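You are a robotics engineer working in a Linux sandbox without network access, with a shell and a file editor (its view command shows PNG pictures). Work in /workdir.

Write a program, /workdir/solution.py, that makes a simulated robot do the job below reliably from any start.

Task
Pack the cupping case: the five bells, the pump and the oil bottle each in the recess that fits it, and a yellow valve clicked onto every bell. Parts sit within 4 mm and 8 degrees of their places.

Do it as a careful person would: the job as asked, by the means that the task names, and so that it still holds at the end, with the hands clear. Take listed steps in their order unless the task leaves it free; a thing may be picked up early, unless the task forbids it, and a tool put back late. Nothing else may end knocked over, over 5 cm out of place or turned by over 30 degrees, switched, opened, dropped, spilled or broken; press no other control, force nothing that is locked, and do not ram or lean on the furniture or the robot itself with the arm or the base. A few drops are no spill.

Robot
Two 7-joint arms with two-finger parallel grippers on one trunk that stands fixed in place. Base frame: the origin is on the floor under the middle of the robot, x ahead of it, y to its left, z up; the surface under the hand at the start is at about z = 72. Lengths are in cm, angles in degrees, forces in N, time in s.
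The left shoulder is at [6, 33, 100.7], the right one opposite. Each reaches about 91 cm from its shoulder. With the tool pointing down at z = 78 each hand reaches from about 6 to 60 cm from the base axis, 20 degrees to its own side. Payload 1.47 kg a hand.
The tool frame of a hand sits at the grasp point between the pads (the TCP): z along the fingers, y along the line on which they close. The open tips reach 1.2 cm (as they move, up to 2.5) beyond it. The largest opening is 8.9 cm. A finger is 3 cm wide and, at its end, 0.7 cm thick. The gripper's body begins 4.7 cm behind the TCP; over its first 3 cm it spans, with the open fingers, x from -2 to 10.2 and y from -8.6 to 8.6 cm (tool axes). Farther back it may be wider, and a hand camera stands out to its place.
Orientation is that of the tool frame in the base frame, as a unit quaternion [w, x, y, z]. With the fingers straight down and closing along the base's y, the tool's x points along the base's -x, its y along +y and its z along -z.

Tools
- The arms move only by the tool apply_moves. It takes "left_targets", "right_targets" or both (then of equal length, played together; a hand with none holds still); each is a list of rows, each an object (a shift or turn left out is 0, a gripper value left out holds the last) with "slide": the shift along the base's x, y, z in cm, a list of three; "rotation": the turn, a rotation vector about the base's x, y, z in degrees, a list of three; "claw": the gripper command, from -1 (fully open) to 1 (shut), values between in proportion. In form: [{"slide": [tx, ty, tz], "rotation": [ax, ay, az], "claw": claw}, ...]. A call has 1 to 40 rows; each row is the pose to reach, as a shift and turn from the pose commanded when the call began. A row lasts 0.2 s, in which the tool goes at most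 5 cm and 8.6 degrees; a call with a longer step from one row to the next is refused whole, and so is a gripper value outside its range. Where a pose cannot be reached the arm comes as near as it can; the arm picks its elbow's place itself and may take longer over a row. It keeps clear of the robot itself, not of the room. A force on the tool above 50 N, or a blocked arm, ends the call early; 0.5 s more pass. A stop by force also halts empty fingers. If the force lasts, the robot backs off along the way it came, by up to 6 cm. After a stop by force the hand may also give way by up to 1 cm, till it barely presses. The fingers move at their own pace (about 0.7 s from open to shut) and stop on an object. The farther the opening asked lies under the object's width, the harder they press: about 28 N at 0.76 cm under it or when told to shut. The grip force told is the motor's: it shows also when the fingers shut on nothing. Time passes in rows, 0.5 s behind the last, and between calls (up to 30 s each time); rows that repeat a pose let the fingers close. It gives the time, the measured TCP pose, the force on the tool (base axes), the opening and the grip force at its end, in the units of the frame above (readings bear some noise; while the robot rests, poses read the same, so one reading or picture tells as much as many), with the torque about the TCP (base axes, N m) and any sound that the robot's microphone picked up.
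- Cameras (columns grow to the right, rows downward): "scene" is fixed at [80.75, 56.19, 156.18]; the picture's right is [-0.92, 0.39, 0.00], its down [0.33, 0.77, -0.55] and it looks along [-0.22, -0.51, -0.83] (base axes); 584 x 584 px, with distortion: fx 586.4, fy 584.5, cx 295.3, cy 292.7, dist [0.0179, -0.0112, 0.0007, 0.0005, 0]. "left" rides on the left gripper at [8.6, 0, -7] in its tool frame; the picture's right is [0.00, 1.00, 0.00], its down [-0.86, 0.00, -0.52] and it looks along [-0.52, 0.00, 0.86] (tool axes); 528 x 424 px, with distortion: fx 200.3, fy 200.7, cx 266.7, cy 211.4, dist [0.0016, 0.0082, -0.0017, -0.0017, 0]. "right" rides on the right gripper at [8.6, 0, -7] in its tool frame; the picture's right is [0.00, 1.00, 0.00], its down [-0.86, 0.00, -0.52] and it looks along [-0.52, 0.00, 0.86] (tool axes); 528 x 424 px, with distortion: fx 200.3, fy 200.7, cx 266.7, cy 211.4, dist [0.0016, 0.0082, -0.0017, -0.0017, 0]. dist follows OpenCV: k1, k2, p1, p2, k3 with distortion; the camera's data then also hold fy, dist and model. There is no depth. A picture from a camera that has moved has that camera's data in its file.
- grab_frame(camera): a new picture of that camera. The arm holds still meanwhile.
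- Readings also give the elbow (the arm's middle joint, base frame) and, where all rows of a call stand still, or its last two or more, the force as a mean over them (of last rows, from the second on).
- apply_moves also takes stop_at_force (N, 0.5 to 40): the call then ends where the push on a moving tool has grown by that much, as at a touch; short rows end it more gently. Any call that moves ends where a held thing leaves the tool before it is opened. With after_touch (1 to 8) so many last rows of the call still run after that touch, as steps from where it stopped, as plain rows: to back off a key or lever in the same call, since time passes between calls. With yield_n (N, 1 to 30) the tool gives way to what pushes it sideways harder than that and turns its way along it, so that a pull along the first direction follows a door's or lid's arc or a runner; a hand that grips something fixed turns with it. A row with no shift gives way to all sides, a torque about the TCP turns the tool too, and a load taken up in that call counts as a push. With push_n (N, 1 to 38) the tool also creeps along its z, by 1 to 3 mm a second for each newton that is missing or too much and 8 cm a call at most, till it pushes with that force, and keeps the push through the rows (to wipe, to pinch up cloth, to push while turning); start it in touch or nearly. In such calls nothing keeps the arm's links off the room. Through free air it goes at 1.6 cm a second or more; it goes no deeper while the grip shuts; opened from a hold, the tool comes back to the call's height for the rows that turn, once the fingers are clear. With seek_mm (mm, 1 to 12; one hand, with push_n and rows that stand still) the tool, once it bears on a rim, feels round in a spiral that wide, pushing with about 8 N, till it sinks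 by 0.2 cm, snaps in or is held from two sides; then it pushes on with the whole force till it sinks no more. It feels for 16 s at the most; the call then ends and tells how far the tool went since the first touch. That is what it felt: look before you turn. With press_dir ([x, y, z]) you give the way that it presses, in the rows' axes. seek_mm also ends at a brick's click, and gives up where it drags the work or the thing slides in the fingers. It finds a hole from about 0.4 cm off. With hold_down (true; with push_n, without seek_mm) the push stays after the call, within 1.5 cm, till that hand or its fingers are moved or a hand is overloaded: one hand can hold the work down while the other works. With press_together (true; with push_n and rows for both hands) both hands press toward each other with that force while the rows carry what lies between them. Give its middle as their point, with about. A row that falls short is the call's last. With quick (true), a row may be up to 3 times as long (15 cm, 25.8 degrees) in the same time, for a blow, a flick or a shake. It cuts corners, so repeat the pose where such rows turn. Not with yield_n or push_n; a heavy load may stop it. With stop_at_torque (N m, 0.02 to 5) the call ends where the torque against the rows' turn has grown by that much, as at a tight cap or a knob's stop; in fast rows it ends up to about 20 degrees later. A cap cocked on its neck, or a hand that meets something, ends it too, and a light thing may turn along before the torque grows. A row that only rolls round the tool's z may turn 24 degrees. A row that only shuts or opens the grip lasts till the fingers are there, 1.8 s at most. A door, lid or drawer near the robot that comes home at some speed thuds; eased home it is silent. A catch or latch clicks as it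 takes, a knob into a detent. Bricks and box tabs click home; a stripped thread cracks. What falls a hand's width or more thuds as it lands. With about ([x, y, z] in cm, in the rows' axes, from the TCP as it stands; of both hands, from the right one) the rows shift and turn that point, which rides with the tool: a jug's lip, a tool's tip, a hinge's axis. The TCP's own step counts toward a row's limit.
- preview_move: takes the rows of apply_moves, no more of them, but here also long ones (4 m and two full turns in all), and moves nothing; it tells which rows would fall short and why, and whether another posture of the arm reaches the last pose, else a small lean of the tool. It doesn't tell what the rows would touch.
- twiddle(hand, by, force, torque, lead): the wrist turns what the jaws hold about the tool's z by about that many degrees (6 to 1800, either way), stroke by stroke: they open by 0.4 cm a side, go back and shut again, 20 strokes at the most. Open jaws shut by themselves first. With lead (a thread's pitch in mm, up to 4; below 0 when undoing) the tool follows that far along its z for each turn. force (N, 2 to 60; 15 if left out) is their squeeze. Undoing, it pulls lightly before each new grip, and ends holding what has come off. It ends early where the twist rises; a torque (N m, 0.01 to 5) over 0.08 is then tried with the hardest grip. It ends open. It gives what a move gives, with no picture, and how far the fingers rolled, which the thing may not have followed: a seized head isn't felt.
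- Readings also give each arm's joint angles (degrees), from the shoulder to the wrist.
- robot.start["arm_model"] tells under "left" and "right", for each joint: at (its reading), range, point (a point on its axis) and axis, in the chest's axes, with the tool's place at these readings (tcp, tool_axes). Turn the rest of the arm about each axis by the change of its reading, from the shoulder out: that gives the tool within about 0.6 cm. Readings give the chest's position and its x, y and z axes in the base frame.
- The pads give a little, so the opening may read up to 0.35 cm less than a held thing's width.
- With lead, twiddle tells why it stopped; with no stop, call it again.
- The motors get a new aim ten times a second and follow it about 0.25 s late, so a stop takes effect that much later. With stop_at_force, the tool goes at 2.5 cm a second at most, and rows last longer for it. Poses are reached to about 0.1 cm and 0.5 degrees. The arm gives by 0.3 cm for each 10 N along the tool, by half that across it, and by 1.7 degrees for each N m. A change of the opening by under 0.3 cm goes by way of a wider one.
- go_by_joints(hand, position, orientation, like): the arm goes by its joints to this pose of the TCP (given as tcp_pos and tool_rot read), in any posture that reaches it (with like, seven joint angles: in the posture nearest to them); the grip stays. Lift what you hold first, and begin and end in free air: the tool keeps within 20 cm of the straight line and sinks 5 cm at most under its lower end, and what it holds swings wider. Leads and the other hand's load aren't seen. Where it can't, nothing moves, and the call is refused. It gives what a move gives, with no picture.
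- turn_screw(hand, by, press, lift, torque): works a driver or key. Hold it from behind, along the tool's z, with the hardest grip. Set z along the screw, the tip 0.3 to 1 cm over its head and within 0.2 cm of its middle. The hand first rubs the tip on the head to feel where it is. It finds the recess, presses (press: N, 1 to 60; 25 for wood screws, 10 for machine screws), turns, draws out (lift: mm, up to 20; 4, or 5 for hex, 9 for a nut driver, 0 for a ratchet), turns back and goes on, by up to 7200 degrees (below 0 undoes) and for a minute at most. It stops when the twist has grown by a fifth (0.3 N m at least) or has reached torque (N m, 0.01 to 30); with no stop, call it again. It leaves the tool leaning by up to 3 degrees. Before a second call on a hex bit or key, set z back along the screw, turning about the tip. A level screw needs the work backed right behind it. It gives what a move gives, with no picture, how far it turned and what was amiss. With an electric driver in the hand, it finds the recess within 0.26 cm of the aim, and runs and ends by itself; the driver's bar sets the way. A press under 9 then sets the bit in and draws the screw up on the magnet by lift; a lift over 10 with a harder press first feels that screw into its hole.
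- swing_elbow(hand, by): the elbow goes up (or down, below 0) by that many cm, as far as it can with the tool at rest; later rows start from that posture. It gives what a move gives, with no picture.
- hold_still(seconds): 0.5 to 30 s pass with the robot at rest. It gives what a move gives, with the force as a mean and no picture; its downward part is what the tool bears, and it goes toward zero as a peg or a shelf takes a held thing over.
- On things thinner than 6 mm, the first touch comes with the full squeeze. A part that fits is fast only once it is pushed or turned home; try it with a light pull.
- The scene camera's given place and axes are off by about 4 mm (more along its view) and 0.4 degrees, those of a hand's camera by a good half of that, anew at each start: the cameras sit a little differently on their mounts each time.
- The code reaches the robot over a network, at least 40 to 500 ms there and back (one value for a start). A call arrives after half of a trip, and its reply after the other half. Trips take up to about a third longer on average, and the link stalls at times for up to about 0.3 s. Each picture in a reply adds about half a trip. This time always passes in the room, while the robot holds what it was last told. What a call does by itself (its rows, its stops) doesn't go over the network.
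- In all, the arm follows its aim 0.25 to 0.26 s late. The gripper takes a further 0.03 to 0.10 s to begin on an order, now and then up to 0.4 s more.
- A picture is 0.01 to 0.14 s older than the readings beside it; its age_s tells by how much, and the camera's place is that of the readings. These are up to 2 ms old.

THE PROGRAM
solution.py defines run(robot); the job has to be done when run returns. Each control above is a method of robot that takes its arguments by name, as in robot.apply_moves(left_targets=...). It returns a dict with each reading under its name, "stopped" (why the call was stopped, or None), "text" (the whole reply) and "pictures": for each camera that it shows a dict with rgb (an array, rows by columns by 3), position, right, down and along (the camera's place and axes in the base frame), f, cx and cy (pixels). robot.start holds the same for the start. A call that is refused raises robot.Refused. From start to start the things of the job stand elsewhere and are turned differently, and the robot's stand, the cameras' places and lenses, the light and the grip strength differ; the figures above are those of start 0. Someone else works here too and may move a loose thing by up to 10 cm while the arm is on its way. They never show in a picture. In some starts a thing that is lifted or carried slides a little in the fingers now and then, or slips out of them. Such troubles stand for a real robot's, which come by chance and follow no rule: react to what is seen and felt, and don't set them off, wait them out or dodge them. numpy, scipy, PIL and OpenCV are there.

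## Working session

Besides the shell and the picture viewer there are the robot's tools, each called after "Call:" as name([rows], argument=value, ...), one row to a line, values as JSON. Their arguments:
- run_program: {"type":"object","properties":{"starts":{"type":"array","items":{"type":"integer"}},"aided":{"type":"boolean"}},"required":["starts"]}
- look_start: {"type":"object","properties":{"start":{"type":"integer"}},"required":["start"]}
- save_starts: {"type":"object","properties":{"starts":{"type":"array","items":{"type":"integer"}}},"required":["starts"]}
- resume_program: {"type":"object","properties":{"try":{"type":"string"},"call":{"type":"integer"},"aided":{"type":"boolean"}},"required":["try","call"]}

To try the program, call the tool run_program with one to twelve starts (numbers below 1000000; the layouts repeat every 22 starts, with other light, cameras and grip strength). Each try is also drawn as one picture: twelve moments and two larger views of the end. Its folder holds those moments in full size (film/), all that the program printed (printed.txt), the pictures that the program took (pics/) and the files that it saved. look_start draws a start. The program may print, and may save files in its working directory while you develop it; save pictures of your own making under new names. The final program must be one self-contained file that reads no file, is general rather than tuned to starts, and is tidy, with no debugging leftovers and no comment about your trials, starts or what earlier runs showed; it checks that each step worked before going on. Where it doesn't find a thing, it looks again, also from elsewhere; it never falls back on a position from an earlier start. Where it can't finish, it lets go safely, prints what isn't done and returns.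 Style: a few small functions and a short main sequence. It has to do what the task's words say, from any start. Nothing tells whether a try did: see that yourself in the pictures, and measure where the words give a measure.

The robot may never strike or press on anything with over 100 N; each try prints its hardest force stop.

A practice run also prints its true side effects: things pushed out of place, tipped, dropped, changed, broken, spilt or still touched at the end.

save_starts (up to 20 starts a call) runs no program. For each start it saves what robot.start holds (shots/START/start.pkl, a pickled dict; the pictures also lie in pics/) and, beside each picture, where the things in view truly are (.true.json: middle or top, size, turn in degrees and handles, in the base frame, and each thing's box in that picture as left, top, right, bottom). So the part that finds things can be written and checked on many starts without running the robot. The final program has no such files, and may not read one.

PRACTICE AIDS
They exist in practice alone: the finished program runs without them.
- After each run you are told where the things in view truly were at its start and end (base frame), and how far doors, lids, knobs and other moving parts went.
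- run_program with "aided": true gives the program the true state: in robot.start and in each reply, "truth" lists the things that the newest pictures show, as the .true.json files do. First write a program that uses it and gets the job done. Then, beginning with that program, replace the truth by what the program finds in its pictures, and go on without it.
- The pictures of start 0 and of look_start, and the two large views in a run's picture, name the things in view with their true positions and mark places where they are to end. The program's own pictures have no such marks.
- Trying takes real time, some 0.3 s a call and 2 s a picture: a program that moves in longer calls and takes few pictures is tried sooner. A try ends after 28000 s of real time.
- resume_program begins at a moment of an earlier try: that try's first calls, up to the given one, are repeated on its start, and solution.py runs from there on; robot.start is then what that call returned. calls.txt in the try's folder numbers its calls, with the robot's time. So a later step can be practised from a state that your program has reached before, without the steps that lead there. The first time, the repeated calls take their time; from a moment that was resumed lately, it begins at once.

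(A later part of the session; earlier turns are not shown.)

Call:
run_program(starts=[731204,58117,902366,14783,377771,645050,219935,83062,999001,504418,160277], aided=false)

```text
start 731204: the program ran to its end; ended at 932 s after 485 calls; force stops 0; side effects: none; picture: runs/024_start731204/film.png
truly, at the start (base frame, cm): largest cupping bell middle [77.3, -14.7, 76.1], turned -123.0 degrees; large cupping bell middle [77.0, 38.9, 76.1], turned -55.0 degrees; medium cupping bell middle [42.5, 25.0, 75.2], turned -167.0 degrees; small cupping bell middle [61.5, -10.6, 76.1], turned 6.0 degrees; smallest cupping bell middle [58.2, -17.9, 76.1], turned -177.0 degrees; cupping pump middle [63.9, 35.2, 74.1], turned -11.0 degrees; mugwort oil bottle middle [43.2, 16.1, 75.2], turned -113.0 degrees; cupping valve middle [85.4, 28.7, 74.1], turned -134.0 degrees; cupping valve middle [72.3, -6.6, 74.1], turned -94.0 degrees; cupping valve middle [43.3, -1.0, 73.2], turned 65.0 degrees; cupping valve middle [48.9, 6.8, 72.9], turned 15.0 degrees; cupping valve middle [48.4, -5.8, 73.2], turned 27.0 degrees; green t-shirt middle [63.9, -31.0, 74.6]; cupping work board middle [68.5, 11.0, 72.4], turned -90.0 degrees; cupping case middle [72.5, 11.0, 74.2], turned -90.0 degrees; folded child's t-shirt middle [89.0, -33.9, 75.1], turned -89.0 degrees
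truly, at the end (base frame, cm): largest cupping bell middle [76.8, 19.9, 77.3], turned -115.0 degrees; large cupping bell middle [77.4, 10.5, 77.3], turned -70.0 degrees; medium cupping bell middle [77.3, 1.6, 77.3], turned 163.0 degrees; small cupping bell middle [69.6, 21.0, 77.3], turned 32.0 degrees; smallest cupping bell middle [70.4, 14.1, 77.3], turned -108.0 degrees; cupping pump middle [65.4, 10.5, 75.4], turned -90.0 degrees; mugwort oil bottle middle [70.6, 1.1, 77.3], turned -90.0 degrees; cupping valve middle [77.3, 1.6, 80.7], turned -173.0 degrees; cupping valve middle [69.6, 21.1, 80.6], turned -122.0 degrees; cupping valve middle [76.8, 19.9, 80.7], turned 97.0 degrees; cupping valve middle [70.4, 14.1, 80.6], turned -101.0 degrees; cupping valve middle [77.4, 10.5, 80.7], turned 56.0 degrees; green t-shirt middle [63.9, -31.0, 74.6]; yellow t-shirt middle [64.6, 55.4, 75.0]
truly, parts that move: flat batteries drawer slides from 0 (shut) to 90 (open) mm: 0 at the start, 0 to 0 on the way, 0 at the end; spare pegs drawer slides from 0 (shut) to 90 (open) mm: 0 at the start, 0 to 0 on the way, 0 at the end
Looking again: stopped in row 16 (left hand): the held thing left the tool; the commanded pose is now the measured one.
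Looking again: something is in the way to the pump.
The case is packed.

start 58117: the program ran to its end; ended at 951 s after 425 calls; force stops 0; side effects: none; picture: runs/024_start58117/film.png
truly, at the start (base frame, cm): largest cupping bell middle [84.5, 1.9, 75.2], turned 117.0 degrees; large cupping bell middle [59.9, 28.8, 76.1], turned -114.0 degrees; medium cupping bell middle [86.6, 13.3, 75.2], turned -33.0 degrees; small cupping bell middle [41.1, -5.1, 73.8], turned 86.0 degrees; smallest cupping bell middle [54.8, -16.0, 76.1], turned 92.0 degrees; cupping pump middle [43.0, 24.1, 73.8], turned -39.0 degrees; mugwort oil bottle middle [41.9, 7.2, 73.0], turned -94.0 degrees; cupping valve middle [68.9, 31.1, 74.1], turned 156.0 degrees; cupping valve middle [72.7, 32.2, 74.1], turned 101.0 degrees; cupping valve middle [43.0, -17.4, 73.2], turned 106.0 degrees; cupping valve middle [53.4, 10.5, 74.1], turned -44.0 degrees; cupping valve middle [40.1, 2.2, 73.2], turned 68.0 degrees; green t-shirt middle [58.9, -36.0, 74.6]; cupping work board middle [63.5, 6.0, 72.4], turned -90.0 degrees; cupping case middle [67.5, 6.0, 74.2], turned -90.0 degrees
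truly, at the end (base frame, cm): largest cupping bell middle [71.8, 14.9, 77.3], turned 104.0 degrees; large cupping bell middle [72.4, 5.5, 77.3], turned -135.0 degrees; medium cupping bell middle [72.4, -3.5, 77.3], turned -144.0 degrees; small cupping bell middle [64.6, 16.0, 77.3], turned -50.0 degrees; smallest cupping bell middle [65.4, 8.9, 77.3], turned 127.0 degrees; cupping pump middle [60.3, 5.4, 75.3], turned -90.0 degrees; mugwort oil bottle middle [65.7, -4.0, 77.3], turned 90.0 degrees; cupping valve middle [64.6, 16.0, 80.6], turned 143.0 degrees; cupping valve middle [72.4, 5.5, 80.7], turned 76.0 degrees; cupping valve middle [71.8, 14.9, 80.7], turned 146.0 degrees; cupping valve middle [65.4, 8.9, 80.6], turned -46.0 degrees; cupping valve middle [72.4, -3.5, 80.7], turned 57.0 degrees; green t-shirt middle [58.9, -36.0, 74.6]; yellow t-shirt middle [59.6, 50.4, 75.0]
truly, parts that move: flat batteries drawer slides from 0 (shut) to 90 (open) mm: 0 at the start, 0 to 0 on the way, 0 at the end; spare pegs drawer slides from 0 (shut) to 90 (open) mm: 0 at the start, 0 to 0 on the way, 0 at the end; rubber bands drawer slides from 0 (shut) to 90 (open) mm: 0 at the start, 0 to 0 on the way, 0 at the end; odds and ends drawer slides from 0 (shut) to 90 (open) mm: 0 at the start, 0 to 0 on the way, 0 at the end
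Looking again: the 5.8 cm bell is not where it was.
The case is packed.

start 902366: the program ran to its end; ended at 2659 s after 1246 calls; force stops 0; side effects: none; picture: runs/024_start902366/film.png
truly, at the start (base frame, cm): largest cupping bell middle [84.0, -20.1, 75.2], turned -102.0 degrees; large cupping bell middle [70.4, 26.6, 76.1], turned 168.0 degrees; medium cupping bell middle [53.8, 26.2, 76.1], turned 90.0 degrees; small cupping bell middle [49.0, -18.0, 76.1], turned -14.0 degrees; smallest cupping bell middle [58.4, -16.6, 76.1], turned 149.0 degrees; cupping pump middle [49.8, 10.5, 74.1], turned -88.0 degrees; mugwort oil bottle middle [73.2, 39.2, 73.3], turned 76.0 degrees; cupping valve middle [65.8, -17.3, 74.1], turned 139.0 degrees; cupping valve middle [36.0, 12.2, 73.2], turned 133.0 degrees; cupping valve middle [72.9, -16.1, 74.1], turned -88.0 degrees; cupping valve middle [51.9, 21.6, 74.1], turned -180.0 degrees; cupping valve middle [40.5, 24.1, 73.2], turned 33.0 degrees; green t-shirt middle [58.9, -36.0, 74.6]; cupping case middle [67.5, 6.0, 74.2], turned -90.0 degrees; cupping work board middle [63.5, 6.0, 72.4], turned -90.0 degrees; yellow t-shirt middle [59.6, 50.4, 75.0]
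truly, at the end (base frame, cm): largest cupping bell middle [38.8, -1.3, 74.6], turned -79.0 degrees; large cupping bell middle [72.1, 5.6, 77.3], turned 140.0 degrees; medium cupping bell middle [72.3, -3.4, 77.3], turned 43.0 degrees; small cupping bell middle [64.3, 16.1, 77.3], turned 26.0 degrees; smallest cupping bell middle [65.2, 9.1, 77.3], turned 163.0 degrees; cupping pump middle [60.2, 5.5, 75.3], turned -90.0 degrees; mugwort oil bottle middle [65.6, -4.0, 77.3], turned -89.0 degrees; cupping valve middle [65.2, 9.1, 80.6], turned -178.0 degrees; cupping valve middle [64.3, 16.1, 80.6], turned 146.0 degrees; cupping valve middle [72.3, -3.4, 80.7], turned -70.0 degrees; cupping valve middle [51.9, 21.6, 74.1], turned -180.0 degrees; cupping valve middle [72.1, 5.6, 80.7], turned 1.0 degrees; green t-shirt middle [58.9, -36.0, 74.6]; yellow t-shirt middle [59.6, 50.4, 75.0]
truly, parts that move: flat batteries drawer slides from 0 (shut) to 90 (open) mm: 0 at the start, 0 to 0 on the way, 0 at the end; spare pegs drawer slides from 0 (shut) to 90 (open) mm: 0 at the start, 0 to 0 on the way, 0 at the end; rubber bands drawer slides from 0 (shut) to 90 (open) mm: 0 at the start, 0 to 0 on the way, 0 at the end; odds and ends drawer slides from 0 (shut) to 90 (open) mm: 0 at the start, 0 to 0 on the way, 0 at the end
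Looking again: the 5.8 cm bell is not in its place.
Looking again: no loose 5.8 cm bell is in sight.
Looking again: the 5.8 cm bell does not go in.
Looking again: the 5.8 cm bell is not where it was.
Looking again: the 5.8 cm bell does not go in.
Looking again: the 5.8 cm bell does not go in.
Looking again: the 5.8 cm bell does not go in.
Looking again: the 5.8 cm bell is not where it was.
Looking again: the 5.8 cm bell does not go in.
Looking again: no loose 5.8 cm bell is in sight.
Looking again: no loose 5.8 cm bell is in sight.
Looking again: no loose 5.8 cm bell is in sight.
Looking again: no loose 5.8 cm bell is in sight.
Looking again: no loose 5.8 cm bell is in sight.
Not done: 5.8 cm bell into its recess; pump into its recess; valve onto the 5.8 cm bell

start 14783: the program ran to its end; ended at 873 s after 438 calls; force stops 0; side effects: none; picture: runs/024_start14783/film.png
truly, at the start (base frame, cm): largest cupping bell middle [86.8, 3.7, 75.2], turned -2.0 degrees; large cupping bell middle [61.2, 35.8, 76.1], turned -122.0 degrees; medium cupping bell middle [77.7, 31.4, 76.1], turned -72.0 degrees; small cupping bell middle [43.6, -1.4, 75.2], turned 15.0 degrees; smallest cupping bell middle [51.1, -10.3, 76.1], turned -46.0 degrees; cupping pump middle [49.4, 32.9, 74.1], turned -101.0 degrees; mugwort oil bottle middle [50.7, 22.2, 76.1], turned 158.0 degrees; cupping valve middle [84.4, 18.8, 73.2], turned -99.0 degrees; cupping valve middle [47.1, 4.6, 74.1], turned -52.0 degrees; cupping valve middle [41.1, 12.3, 73.2], turned -123.0 degrees; cupping valve middle [60.3, -16.4, 74.1], turned -77.0 degrees; cupping valve middle [65.1, -19.3, 73.2], turned -129.0 degrees; green t-shirt middle [58.9, -31.0, 74.6]; yellow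 t-shirt middle [59.6, 55.4, 75.0]; cupping work board middle [63.5, 11.0, 72.4], turned -90.0 degrees
truly, at the end (base frame, cm): largest cupping bell middle [71.8, 20.0, 77.3], turned -7.0 degrees; large cupping bell middle [72.4, 10.5, 77.3], turned -139.0 degrees; medium cupping bell middle [72.4, 1.5, 77.3], turned -99.0 degrees; small cupping bell middle [64.6, 21.0, 77.3], turned 49.0 degrees; smallest cupping bell middle [65.4, 14.1, 77.3], turned -17.0 degrees; cupping pump middle [60.3, 10.5, 75.3], turned -90.0 degrees; mugwort oil bottle middle [65.7, 0.9, 77.3], turned 90.0 degrees; cupping valve middle [65.4, 14.0, 80.6], turned -19.0 degrees; cupping valve middle [64.6, 21.0, 80.6], turned -55.0 degrees; cupping valve middle [72.4, 10.5, 80.7], turned -158.0 degrees; cupping valve middle [71.8, 19.9, 80.7], turned -36.0 degrees; cupping valve middle [72.4, 1.5, 80.7], turned -83.0 degrees; green t-shirt middle [59.0, -30.8, 74.4]; yellow t-shirt middle [59.6, 55.4, 75.0]
truly, parts that move: spare pegs drawer slides from 0 (shut) to 90 (open) mm: 0 at the start, 0 to 0 on the way, 0 at the end; rubber bands drawer slides from 0 (shut) to 90 (open) mm: 0 at the start, 0 to 0 on the way, 0 at the end; odds and ends drawer slides from 0 (shut) to 90 (open) mm: 0 at the start, 0 to 0 on the way, 0 at the end
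The case is packed.

start 377771: the program ran to its end; ended at 768 s after 416 calls; force stops 0; side effects: none; picture: runs/024_start377771/film.png
truly, at the start (base frame, cm): largest cupping bell middle [70.5, -20.4, 76.1], turned -48.0 degrees; large cupping bell middle [86.2, 19.0, 75.2], turned 54.0 degrees; medium cupping bell middle [72.6, 26.3, 76.1], turned -172.0 degrees; small cupping bell middle [53.6, -22.9, 76.1], turned 33.0 degrees; smallest cupping bell middle [86.8, -20.6, 75.2], turned 99.0 degrees; cupping pump middle [44.2, 20.9, 73.9], turned 136.0 degrees; mugwort oil bottle middle [65.7, 21.4, 76.1], turned 86.0 degrees; cupping valve middle [44.5, -20.6, 72.9], turned -82.0 degrees; cupping valve middle [59.2, -29.2, 73.2], turned 156.0 degrees; cupping valve middle [43.8, 9.6, 72.9], turned -82.0 degrees; cupping valve middle [84.6, -1.2, 73.2], turned 0.0 degrees; cupping valve middle [63.0, -18.3, 74.1], turned 24.0 degrees; cupping work board middle [63.5, 1.0, 72.4], turned -90.0 degrees; cupping case middle [67.5, 1.0, 74.2], turned -90.0 degrees; green t-shirt middle [58.9, -41.0, 74.6]; yellow t-shirt middle [59.6, 45.4, 75.0]
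truly, at the end (base frame, cm): largest cupping bell middle [71.8, 9.9, 77.3], turned -24.0 degrees; large cupping bell middle [72.3, 0.5, 77.3], turned 70.0 degrees; medium cupping bell middle [72.3, -8.5, 77.3], turned 149.0 degrees; small cupping bell middle [64.6, 10.9, 77.3], turned 49.0 degrees; smallest cupping bell middle [65.4, 4.1, 77.3], turned 129.0 degrees; cupping pump middle [60.4, 0.7, 75.3], turned -90.0 degrees; mugwort oil bottle middle [65.8, -9.0, 77.3], turned 91.0 degrees; cupping valve middle [64.6, 10.9, 80.6], turned -139.0 degrees; cupping valve middle [71.8, 9.9, 80.7], turned -85.0 degrees; cupping valve middle [65.4, 4.1, 80.6], turned 126.0 degrees; cupping valve middle [72.3, -8.5, 80.6], turned -9.0 degrees; cupping valve middle [72.3, 0.5, 80.7], turned 35.0 degrees; green t-shirt middle [58.9, -41.0, 74.6]; yellow t-shirt middle [59.6, 45.4, 75.0]
truly, parts that move: flat batteries drawer slides from 0 (shut) to 90 (open) mm: 0 at the start, 0 to 0 on the way, 0 at the end; spare pegs drawer slides from 0 (shut) to 90 (open) mm: 0 at the start, 0 to 0 on the way, 0 at the end; rubber bands drawer slides from 0 (shut) to 90 (open) mm: 0 at the start, 0 to 0 on the way, 0 at the end; odds and ends drawer slides from 0 (shut) to 90 (open) mm: 0 at the start, 0 to 0 on the way, 0 at the end
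The case is packed.

start 645050: the program ran to its end; ended at 821 s after 439 calls; force stops 0; side effects: none; picture: runs/024_start645050/film.png
truly, at the start (base frame, cm): largest cupping bell middle [76.6, -21.6, 76.1], turned -79.0 degrees; large cupping bell middle [83.2, 30.8, 75.6], turned 109.0 degrees; medium cupping bell middle [86.9, 11.4, 75.2], turned -104.0 degrees; small cupping bell middle [49.7, -4.7, 76.1], turned 52.0 degrees; smallest cupping bell middle [52.6, 2.3, 76.1], turned 20.0 degrees; cupping pump middle [48.7, 31.0, 74.1], turned 26.0 degrees; mugwort oil bottle middle [40.7, 19.9, 75.2], turned -142.0 degrees; cupping valve middle [48.3, 8.6, 74.1], turned 87.0 degrees; cupping valve middle [63.4, -20.2, 74.1], turned 12.0 degrees; cupping valve middle [52.8, -22.4, 74.1], turned 131.0 degrees; cupping valve middle [84.7, -0.6, 73.2], turned 87.0 degrees; cupping valve middle [38.8, 4.2, 73.2], turned 85.0 degrees; cupping work board middle [63.5, 6.0, 72.4], turned -90.0 degrees; cupping case middle [67.5, 6.0, 74.2], turned -90.0 degrees; green t-shirt middle [58.9, -36.0, 74.6]
truly, at the end (base frame, cm): largest cupping bell middle [71.8, 14.9, 77.3], turned -44.0 degrees; large cupping bell middle [72.3, 5.4, 77.3], turned 90.0 degrees; medium cupping bell middle [72.3, -3.6, 77.3], turned -105.0 degrees; small cupping bell middle [64.5, 15.9, 77.3], turned 92.0 degrees; smallest cupping bell middle [65.4, 9.0, 77.3], turned 18.0 degrees; cupping pump middle [60.3, 5.5, 75.3], turned -90.0 degrees; mugwort oil bottle middle [65.8, -4.1, 77.3], turned -89.0 degrees; cupping valve middle [65.4, 9.0, 80.6], turned 102.0 degrees; cupping valve middle [64.5, 15.9, 80.6], turned 40.0 degrees; cupping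 valve middle [72.3, -3.6, 80.6], turned 177.0 degrees; cupping valve middle [72.3, 5.4, 80.7], turned 72.0 degrees; cupping valve middle [71.8, 14.9, 80.7], turned 110.0 degrees; green t-shirt middle [58.9, -36.0, 74.6]; yellow t-shirt middle [59.6, 50.4, 75.0]
truly, parts that move: flat batteries drawer slides from 0 (shut) to 90 (open) mm: 0 at the start, 0 to 0 on the way, 0 at the end; spare pegs drawer slides from 0 (shut) to 90 (open) mm: 0 at the start, 0 to 0 on the way, 0 at the end; rubber bands drawer slides from 0 (shut) to 90 (open) mm: 0 at the start, 0 to 0 on the way, 0 at the end
Looking again: stopped in row 10 (left hand): the held thing left the tool; the commanded pose is now the measured one.
The case is packed.

start 219935: the program ran to its end; ended at 659 s after 356 calls; force stops 0; side effects: none; picture: runs/024_start219935/film.png
truly, at the start (base frame, cm): largest cupping bell middle [64.2, -15.5, 76.1], turned -9.0 degrees; large cupping bell middle [83.2, 34.0, 75.6], turned -89.0 degrees; medium cupping bell middle [73.9, 46.6, 74.2], turned 22.0 degrees; small cupping bell middle [53.5, -12.1, 76.1], turned -13.0 degrees; smallest cupping bell middle [42.1, -5.1, 73.4], turned -88.0 degrees; cupping pump middle [41.7, 27.2, 73.7], turned 18.0 degrees; mugwort oil bottle middle [41.8, 2.2, 73.3], turned -44.0 degrees; cupping valve middle [41.7, 14.6, 73.2], turned -17.0 degrees; cupping valve middle [50.2, 6.3, 74.1], turned 85.0 degrees; cupping valve middle [47.2, -13.6, 74.1], turned -64.0 degrees; cupping valve middle [44.5, 19.8, 72.9], turned -87.0 degrees; cupping valve middle [61.6, -6.7, 74.1], turned 117.0 degrees; green t-shirt middle [58.9, -31.0, 74.6]; cupping work board middle [63.5, 11.0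, 72.4], turned -90.0 degrees; cupping case middle [67.5, 11.0, 74.2], turned -90.0 degrees
truly, at the end (base frame, cm): largest cupping bell middle [71.8, 20.0, 77.3], turned 24.0 degrees; large cupping bell middle [72.3, 10.5, 77.3], turned -107.0 degrees; medium cupping bell middle [72.3, 1.6, 77.3], turned -34.0 degrees; small cupping bell middle [64.6, 21.0, 77.3], turned 17.0 degrees; smallest cupping bell middle [65.3, 14.0, 77.3], turned 120.0 degrees; cupping pump middle [60.4, 10.4, 75.3], turned -90.0 degrees; mugwort oil bottle middle [65.6, 1.0, 77.3], turned 90.0 degrees; cupping valve middle [72.3, 1.7, 80.7], turned -42.0 degrees; cupping valve middle [71.8, 20.0, 80.7], turned 104.0 degrees; cupping valve middle [72.3, 10.5, 80.7], turned -32.0 degrees; cupping valve middle [65.3, 14.0, 80.6], turned -123.0 degrees; cupping valve middle [64.6, 21.0, 80.6], turned 157.0 degrees; green t-shirt middle [58.9, -31.0, 74.6]; yellow t-shirt middle [59.6, 55.4, 75.0]
truly, parts that move: flat batteries drawer slides from 0 (shut) to 90 (open) mm: 0 at the start, 0 to 0 on the way, 0 at the end; spare pegs drawer slides from 0 (shut) to 90 (open) mm: 0 at the start, 0 to 0 on the way, 0 at the end; rubber bands drawer slides from 0 (shut) to 90 (open) mm: 0 at the start, 0 to 0 on the way, 0 at the end; odds and ends drawer slides from 0 (shut) to 90 (open) mm: 0 at the start, 0 to 0 on the way, 0 at the end
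The case is packed.

start 83062: the program ran to its end; ended at 851 s after 435 calls; force stops 0; side effects: none; picture: runs/024_start83062/film.png
truly, at the start (base frame, cm): largest cupping bell middle [77.3, -14.7, 76.1], turned -123.0 degrees; large cupping bell middle [77.0, 38.9, 76.1], turned -55.0 degrees; medium cupping bell middle [42.5, 25.0, 75.2], turned -167.0 degrees; small cupping bell middle [61.5, -10.6, 76.1], turned 6.0 degrees; smallest cupping bell middle [58.2, -17.9, 76.1], turned -177.0 degrees; cupping pump middle [63.9, 35.2, 74.1], turned -11.0 degrees; mugwort oil bottle middle [43.2, 16.1, 75.2], turned -113.0 degrees; cupping valve middle [85.4, 28.7, 74.1], turned -134.0 degrees; cupping valve middle [72.3, -6.6, 74.1], turned -94.0 degrees; cupping valve middle [43.3, -1.0, 73.2], turned 65.0 degrees; cupping valve middle [48.9, 6.8, 72.9], turned 15.0 degrees; cupping valve middle [48.4, -5.8, 73.2], turned 27.0 degrees; green t-shirt middle [63.9, -31.0, 74.6]; cupping work board middle [68.5, 11.0, 72.4], turned -90.0 degrees; cupping case middle [72.5, 11.0, 74.2], turned -90.0 degrees
truly, at the end (base frame, cm): largest cupping bell middle [76.9, 20.0, 77.3], turned -90.0 degrees; large cupping bell middle [77.3, 10.5, 77.3], turned -70.0 degrees; medium cupping bell middle [77.4, 1.5, 77.3], turned 167.0 degrees; small cupping bell middle [69.5, 21.1, 77.3], turned 27.0 degrees; smallest cupping bell middle [70.4, 14.0, 77.3], turned -112.0 degrees; cupping pump middle [65.3, 10.4, 75.3], turned -90.0 degrees; mugwort oil bottle middle [70.7, 0.9, 77.3], turned -90.0 degrees; cupping valve middle [76.9, 20.0, 80.7], turned -146.0 degrees; cupping valve middle [69.5, 21.1, 80.6], turned -141.0 degrees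; cupping valve middle [77.4, 1.5, 80.7], turned 84.0 degrees; cupping valve middle [70.4, 14.0, 80.6], turned 48.0 degrees; cupping valve middle [77.3, 10.5, 80.7], turned 54.0 degrees; green t-shirt middle [63.9, -31.0, 74.6]; yellow t-shirt middle [64.6, 55.4, 75.0]
truly, parts that move: flat batteries drawer slides from 0 (shut) to 90 (open) mm: 0 at the start, 0 to 0 on the way, 0 at the end; spare pegs drawer slides from 0 (shut) to 90 (open) mm: 0 at the start, 0 to 0 on the way, 0 at the end; rubber bands drawer slides from 0 (shut) to 90 (open) mm: 0 at the start, 0 to 0 on the way, 0 at the end
Looking again: the 5.8 cm bell is not where it was.
The case is packed.

start 999001: the program ran to its end; ended at 1453 s after 678 calls; force stops 0; side effects: none; picture: runs/024_start999001/film.png
truly, at the start (base frame, cm): largest cupping bell middle [67.3, -19.2, 76.1], turned 53.0 degrees; large cupping bell middle [68.9, 24.0, 76.1], turned -90.0 degrees; medium cupping bell middle [83.2, 18.1, 75.2], turned -43.0 degrees; small cupping bell middle [34.3, 1.0, 75.2], turned -126.0 degrees; smallest cupping bell middle [58.6, -18.2, 76.1], turned 57.0 degrees; cupping pump middle [42.6, 25.5, 73.8], turned 14.0 degrees; mugwort oil bottle middle [62.0, 28.1, 76.1], turned 29.0 degrees; cupping valve middle [42.8, -5.3, 73.2], turned 67.0 degrees; cupping valve middle [49.3, -21.1, 74.1], turned 58.0 degrees; cupping valve middle [40.4, 15.6, 73.2], turned 85.0 degrees; cupping valve middle [72.0, -31.3, 72.9], turned 31.0 degrees; cupping valve middle [83.6, -13.9, 72.9], turned -27.0 degrees; yellow t-shirt middle [59.6, 45.4, 75.0]; cupping work board middle [63.5, 1.0, 72.4], turned -90.0 degrees; cupping case middle [67.5, 1.0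, 74.2], turned -90.0 degrees; rechargeable battery middle [94.2, 15.5, 103.4], turned 90.0 degrees
truly, at the end (base frame, cm): largest cupping bell middle [71.7, 9.8, 77.3], turned 63.0 degrees; large cupping bell middle [72.2, 0.3, 77.3], turned -106.0 degrees; medium cupping bell middle [72.2, -8.5, 77.3], turned -75.0 degrees; small cupping bell middle [64.5, 10.9, 77.3], turned 165.0 degrees; smallest cupping bell middle [65.3, 4.0, 77.3], turned 136.0 degrees; cupping pump middle [60.2, 0.5, 75.4], turned -90.0 degrees; mugwort oil bottle middle [65.6, -9.1, 77.3], turned -90.0 degrees; cupping valve middle [72.2, 0.3, 80.7], turned 77.0 degrees; cupping valve middle [71.7, 9.8, 80.7], turned 56.0 degrees; cupping valve middle [65.3, 4.0, 80.6], turned 43.0 degrees; cupping valve middle [64.5, 10.9, 80.6], turned -90.0 degrees; green t-shirt middle [58.9, -41.0, 74.6]; yellow t-shirt middle [59.6, 45.4, 75.0]
truly, parts that move: spare pegs drawer slides from 0 (shut) to 90 (open) mm: 0 at the start, 0 to 0 on the way, 0 at the end; rubber bands drawer slides from 0 (shut) to 90 (open) mm: 0 at the start, 0 to 0 on the way, 0 at the end; flat batteries drawer slides from 0 (shut) to 90 (open) mm: 0 at the start, 0 to 0 on the way, 0 at the end; odds and ends drawer slides from 0 (shut) to 90 (open) mm: 0 at the start, 0 to 0 on the way, 0 at the end
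Looking again: the 5.8 cm bell is not where it was.
Looking again: the oil bottle does not go in.
The case is packed.

start 504418: the program ran to its end; ended at 919 s after 429 calls; force stops 0; side effects: none; picture: runs/024_start504418/film.png
truly, at the start (base frame, cm): largest cupping bell middle [50.6, -20.8, 76.1], turned 25.0 degrees; large cupping bell middle [90.1, 10.3, 75.2], turned -135.0 degrees; medium cupping bell middle [73.5, 33.4, 76.1], turned -1.0 degrees; small cupping bell middle [36.6, -10.2, 75.2], turned 179.0 degrees; smallest cupping bell middle [49.0, -10.4, 76.1], turned -138.0 degrees; cupping pump middle [44.7, 29.4, 73.9], turned 39.0 degrees; mugwort oil bottle middle [41.4, 5.6, 73.0], turned -92.0 degrees; cupping valve middle [86.0, 1.6, 73.2], turned -135.0 degrees; cupping valve middle [46.7, 15.5, 74.1], turned -4.0 degrees; cupping valve middle [57.0, 26.4, 74.1], turned 12.0 degrees; cupping valve middle [69.9, -13.3, 74.1], turned -54.0 degrees; cupping valve middle [78.9, -13.6, 74.1], turned 92.0 degrees; cupping case middle [67.5, 6.0, 74.2], turned -90.0 degrees; cupping work board middle [63.5, 6.0, 72.4], turned -90.0 degrees; yellow t-shirt middle [59.6, 50.4, 75.0]; green t-shirt middle [58.9, -36.0, 74.6]
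truly, at the end (base frame, cm): largest cupping bell middle [71.9, 14.9, 77.3], turned 55.0 degrees; large cupping bell middle [72.4, 5.5, 77.3], turned 165.0 degrees; medium cupping bell middle [72.4, -3.5, 77.3], turned -32.0 degrees; small cupping bell middle [64.6, 15.9, 77.3], turned -134.0 degrees; smallest cupping bell middle [65.4, 8.9, 77.3], turned -141.0 degrees; cupping pump middle [60.4, 5.4, 75.3], turned -90.0 degrees; mugwort oil bottle middle [65.7, -4.1, 77.3], turned 91.0 degrees; cupping valve middle [71.9, 14.9, 80.7], turned -92.0 degrees; cupping valve middle [72.4, 5.5, 80.7], turned -20.0 degrees; cupping valve middle [72.4, -3.5, 80.7], turned -5.0 degrees; cupping valve middle [64.6, 15.9, 80.6], turned -33.0 degrees; cupping valve middle [65.4, 8.9, 80.6], turned 116.0 degrees; green t-shirt middle [58.9, -36.0, 74.6]; yellow t-shirt middle [59.6, 50.4, 75.0]
truly, parts that move: odds and ends drawer slides from 0 (shut) to 90 (open) mm: 0 at the start, 0 to 0 on the way, 0 at the end
The case is packed.

start 160277: the program ran to its end; ended at 1058 s after 489 calls; force stops 0; side effects: none; picture: runs/024_start160277/film.png
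truly, at the start (base frame, cm): largest cupping bell middle [43.2, -14.0, 75.6], turned 4.0 degrees; large cupping bell middle [49.7, 30.5, 76.1], turned 175.0 degrees; medium cupping bell middle [56.8, 31.0, 76.1], turned 163.0 degrees; small cupping bell middle [50.5, -5.6, 76.1], turned -97.0 degrees; smallest cupping bell middle [70.8, -13.9, 76.1], turned 9.0 degrees; cupping pump middle [38.4, 4.3, 73.2], turned -12.0 degrees; mugwort oil bottle middle [79.3, 34.3, 76.1], turned 5.0 degrees; cupping valve middle [70.1, 26.9, 74.1], turned 21.0 degrees; cupping valve middle [70.8, -18.7, 74.1], turned -29.0 degrees; cupping valve middle [42.0, -3.0, 73.2], turned 155.0 degrees; cupping valve middle [47.2, 22.9, 74.1], turned 72.0 degrees; cupping valve middle [53.9, 1.5, 74.1], turned -32.0 degrees; green t-shirt middle [58.9, -36.0, 74.6]; folded child's t-shirt middle [84.0, -38.9, 75.1], turned -89.0 degrees; folded child's t-shirt middle [85.0, -38.5, 73.0], turned -91.0 degrees; cupping work board middle [63.5, 6.0, 72.4], turned -90.0 degrees
truly, at the end (base frame, cm): largest cupping bell middle [71.7, 15.0, 77.3], turned 9.0 degrees; large cupping bell middle [72.4, 5.6, 77.3], turned 151.0 degrees; medium cupping bell middle [72.4, -3.4, 77.3], turned -113.0 degrees; small cupping bell middle [64.6, 16.0, 77.3], turned -18.0 degrees; smallest cupping bell middle [65.4, 8.9, 77.3], turned 9.0 degrees; cupping pump middle [60.3, 5.4, 75.3], turned -89.0 degrees; mugwort oil bottle middle [65.7, -4.1, 77.3], turned -90.0 degrees; cupping valve middle [64.6, 16.0, 80.6], turned 21.0 degrees; cupping valve middle [71.7, 15.0, 80.7], turned 3.0 degrees; cupping valve middle [65.4, 8.9, 80.6], turned -177.0 degrees; cupping valve middle [72.4, 5.6,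 80.7], turned 97.0 degrees; cupping valve middle [72.4, -3.4, 80.6], turned 0.0 degrees; green t-shirt middle [58.9, -36.0, 74.6]; yellow t-shirt middle [59.6, 50.4, 75.0]
truly, parts that move: rubber bands drawer slides from 0 (shut) to 90 (open) mm: 0 at the start, 0 to 0 on the way, 0 at the end; odds and ends drawer slides from 0 (shut) to 90 (open) mm: 0 at the start, 0 to 0 on the way, 0 at the end
Looking again: the 4.4 cm bell is not where it was.
Looking again: stopped in row 14 (left hand): the held thing left the tool; the commanded pose is now the measured one.
Looking again: the 4.4 cm bell is not where it was.
The case is packed.
```

View /workdir/runs/024_start902366/film.png

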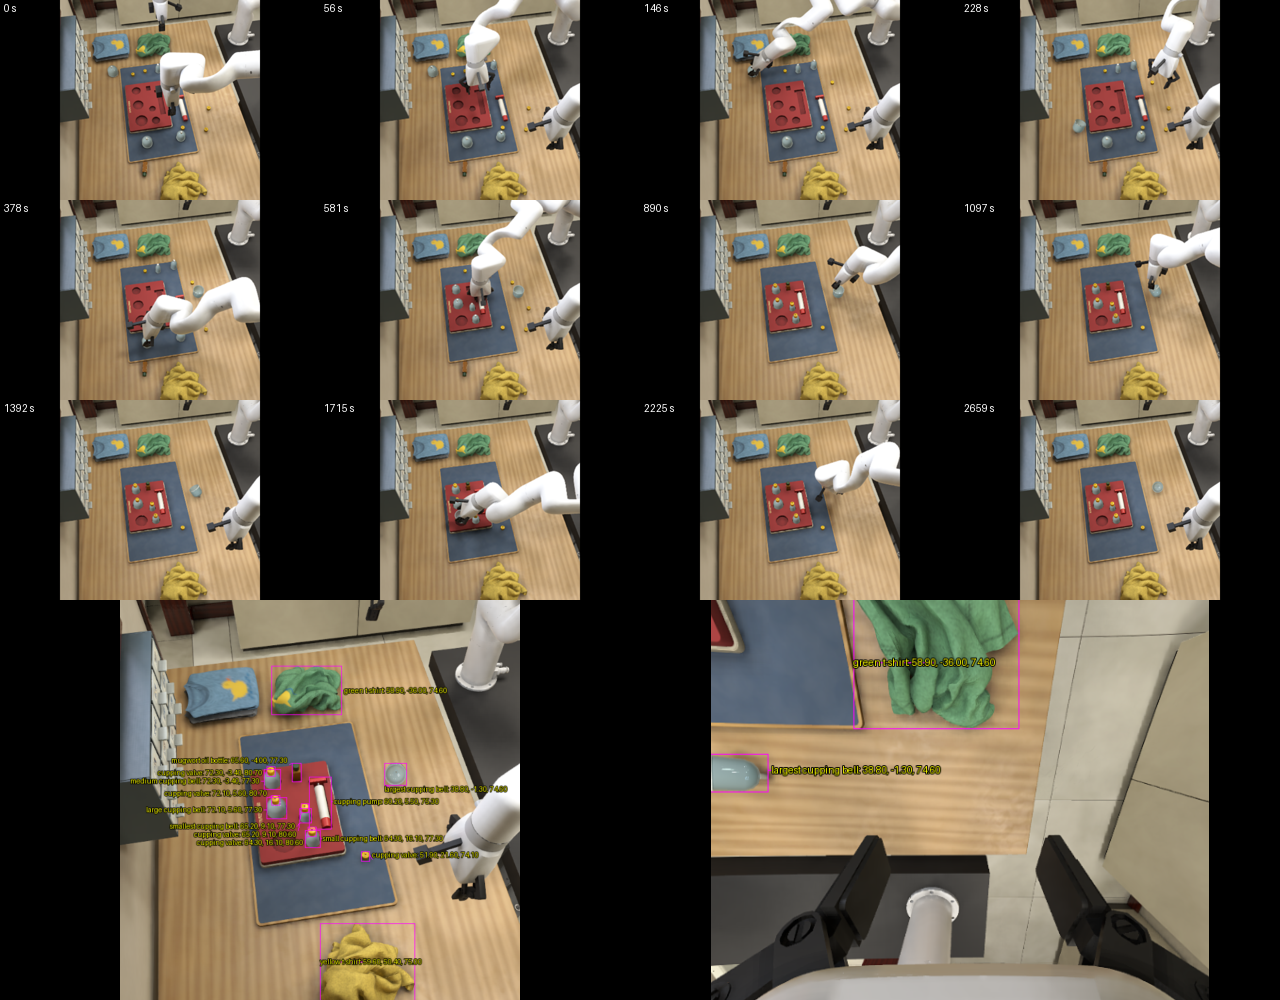

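```bash
cd /workdir; ls runs/024_start902366 runs/024_start902366/film; ls runs/024_start902366/pics | wc -l; head -120 runs/024_start902366/calls.txt | cut -c1-220
```

```text
runs/024_start902366:
calls.txt
film
film.png
pics
printed.txt
solution.py

runs/024_start902366/film:
00_0s.png
01_56s.png
02_146s.png
03_228s.png
04_378s.png
05_581s.png
06_890s.png
07_1097s.png
08_1392s.png
09_1715s.png
10_2225s.png
11_2659s.png
510
1 1.2 s apply_moves
2 5.0 s go_by_joints
3 6.3 s apply_moves
4 9.9 s go_by_joints
5 13.6 s apply_moves
6 13.8 s grab_frame
7 17.2 s apply_moves
8 19.3 s apply_moves
9 19.5 s grab_frame
10 22.3 s apply_moves
11 22.6 s grab_frame
12 25.4 s apply_moves
13 25.6 s grab_frame
14 29.2 s apply_moves
15 29.4 s grab_frame
16 34.8 s apply_moves
17 35.0 s grab_frame
18 38.4 s apply_moves
19 38.6 s grab_frame
20 42.2 s apply_moves
21 45.2 s apply_moves
22 45.4 s grab_frame
23 48.5 s apply_moves
24 48.8 s grab_frame
25 51.7 s apply_moves
26 51.9 s grab_frame
27 56.3 s apply_moves
28 56.5 s grab_frame
29 62.0 s apply_moves
30 62.2 s grab_frame
31 66.3 s apply_moves
32 66.5 s grab_frame
33 70.7 s apply_moves
34 91.6 s preview_move
35 95.8 s apply_moves
36 96.0 s grab_frame
37 97.5 s preview_move
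38 98.8 s apply_moves
39 101.5 s apply_moves
40 103.8 s apply_moves
41 104.9 s apply_moves
42 106.7 s apply_moves
43 108.3 s apply_moves
44 111.8 s apply_moves
45 112.0 s grab_frame
46 113.4 s apply_moves
47 115.1 s apply_moves
48 120.0 s apply_moves
49 122.0 s apply_moves
50 123.0 s apply_moves
51 124.9 s apply_moves
52 126.2 s apply_moves
53 126.4 s grab_frame
54 128.3 s apply_moves
55 132.3 s apply_moves
56 133.1 s preview_move
57 137.6 s apply_moves
58 137.8 s grab_frame
59 138.3 s preview_move
60 139.4 s apply_moves
61 142.3 s apply_moves
62 145.8 s apply_moves
63 146.9 s apply_moves
64 148.8 s apply_moves
65 150.5 s apply_moves
66 154.3 s apply_moves
67 154.5 s grab_frame
68 156.0 s apply_moves
69 157.6 s apply_moves
70 158.6 s apply_moves
71 163.1 s apply_moves
72 167.7 s apply_moves
73 168.6 s apply_moves
74 170.5 s apply_moves
75 171.8 s apply_moves
76 172.0 s grab_frame
77 173.5 s apply_moves
78 179.0 s apply_moves
79 181.1 s apply_moves
80 181.3 s grab_frame
81 184.0 s apply_moves
82 184.2 s grab_frame
83 187.0 s apply_moves
84 187.2 s grab_frame
85 190.8 s apply_moves
86 191.0 s grab_frame
87 194.6 s apply_moves
88 198.2 s apply_moves
89 198.4 s grab_frame
90 202.2 s apply_moves
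91 202.4 s grab_frame
92 205.6 s apply_moves
93 208.7 s apply_moves
94 208.9 s grab_frame
95 211.7 s apply_moves
96 211.9 s grab_frame
97 214.7 s apply_moves
98 214.9 s grab_frame
99 219.1 s apply_moves
100 219.3 s grab_frame
101 224.1 s apply_moves
102 224.3 s grab_frame
103 227.7 s apply_moves
104 227.9 s grab_frame
105 232.5 s apply_moves
106 251.2 s apply_moves
107 251.4 s grab_frame
108 254.2 s apply_moves
109 254.4 s grab_frame
110 257.2 s apply_moves
111 257.4 s grab_frame
112 261.4 s apply_moves
113 261.6 s grab_frame
114 267.2 s apply_moves
115 267.4 s grab_frame
116 270.4 s apply_moves
117 270.6 s grab_frame
118 274.2 s apply_moves
119 277.1 s apply_moves
120 277.3 s grab_frame
```

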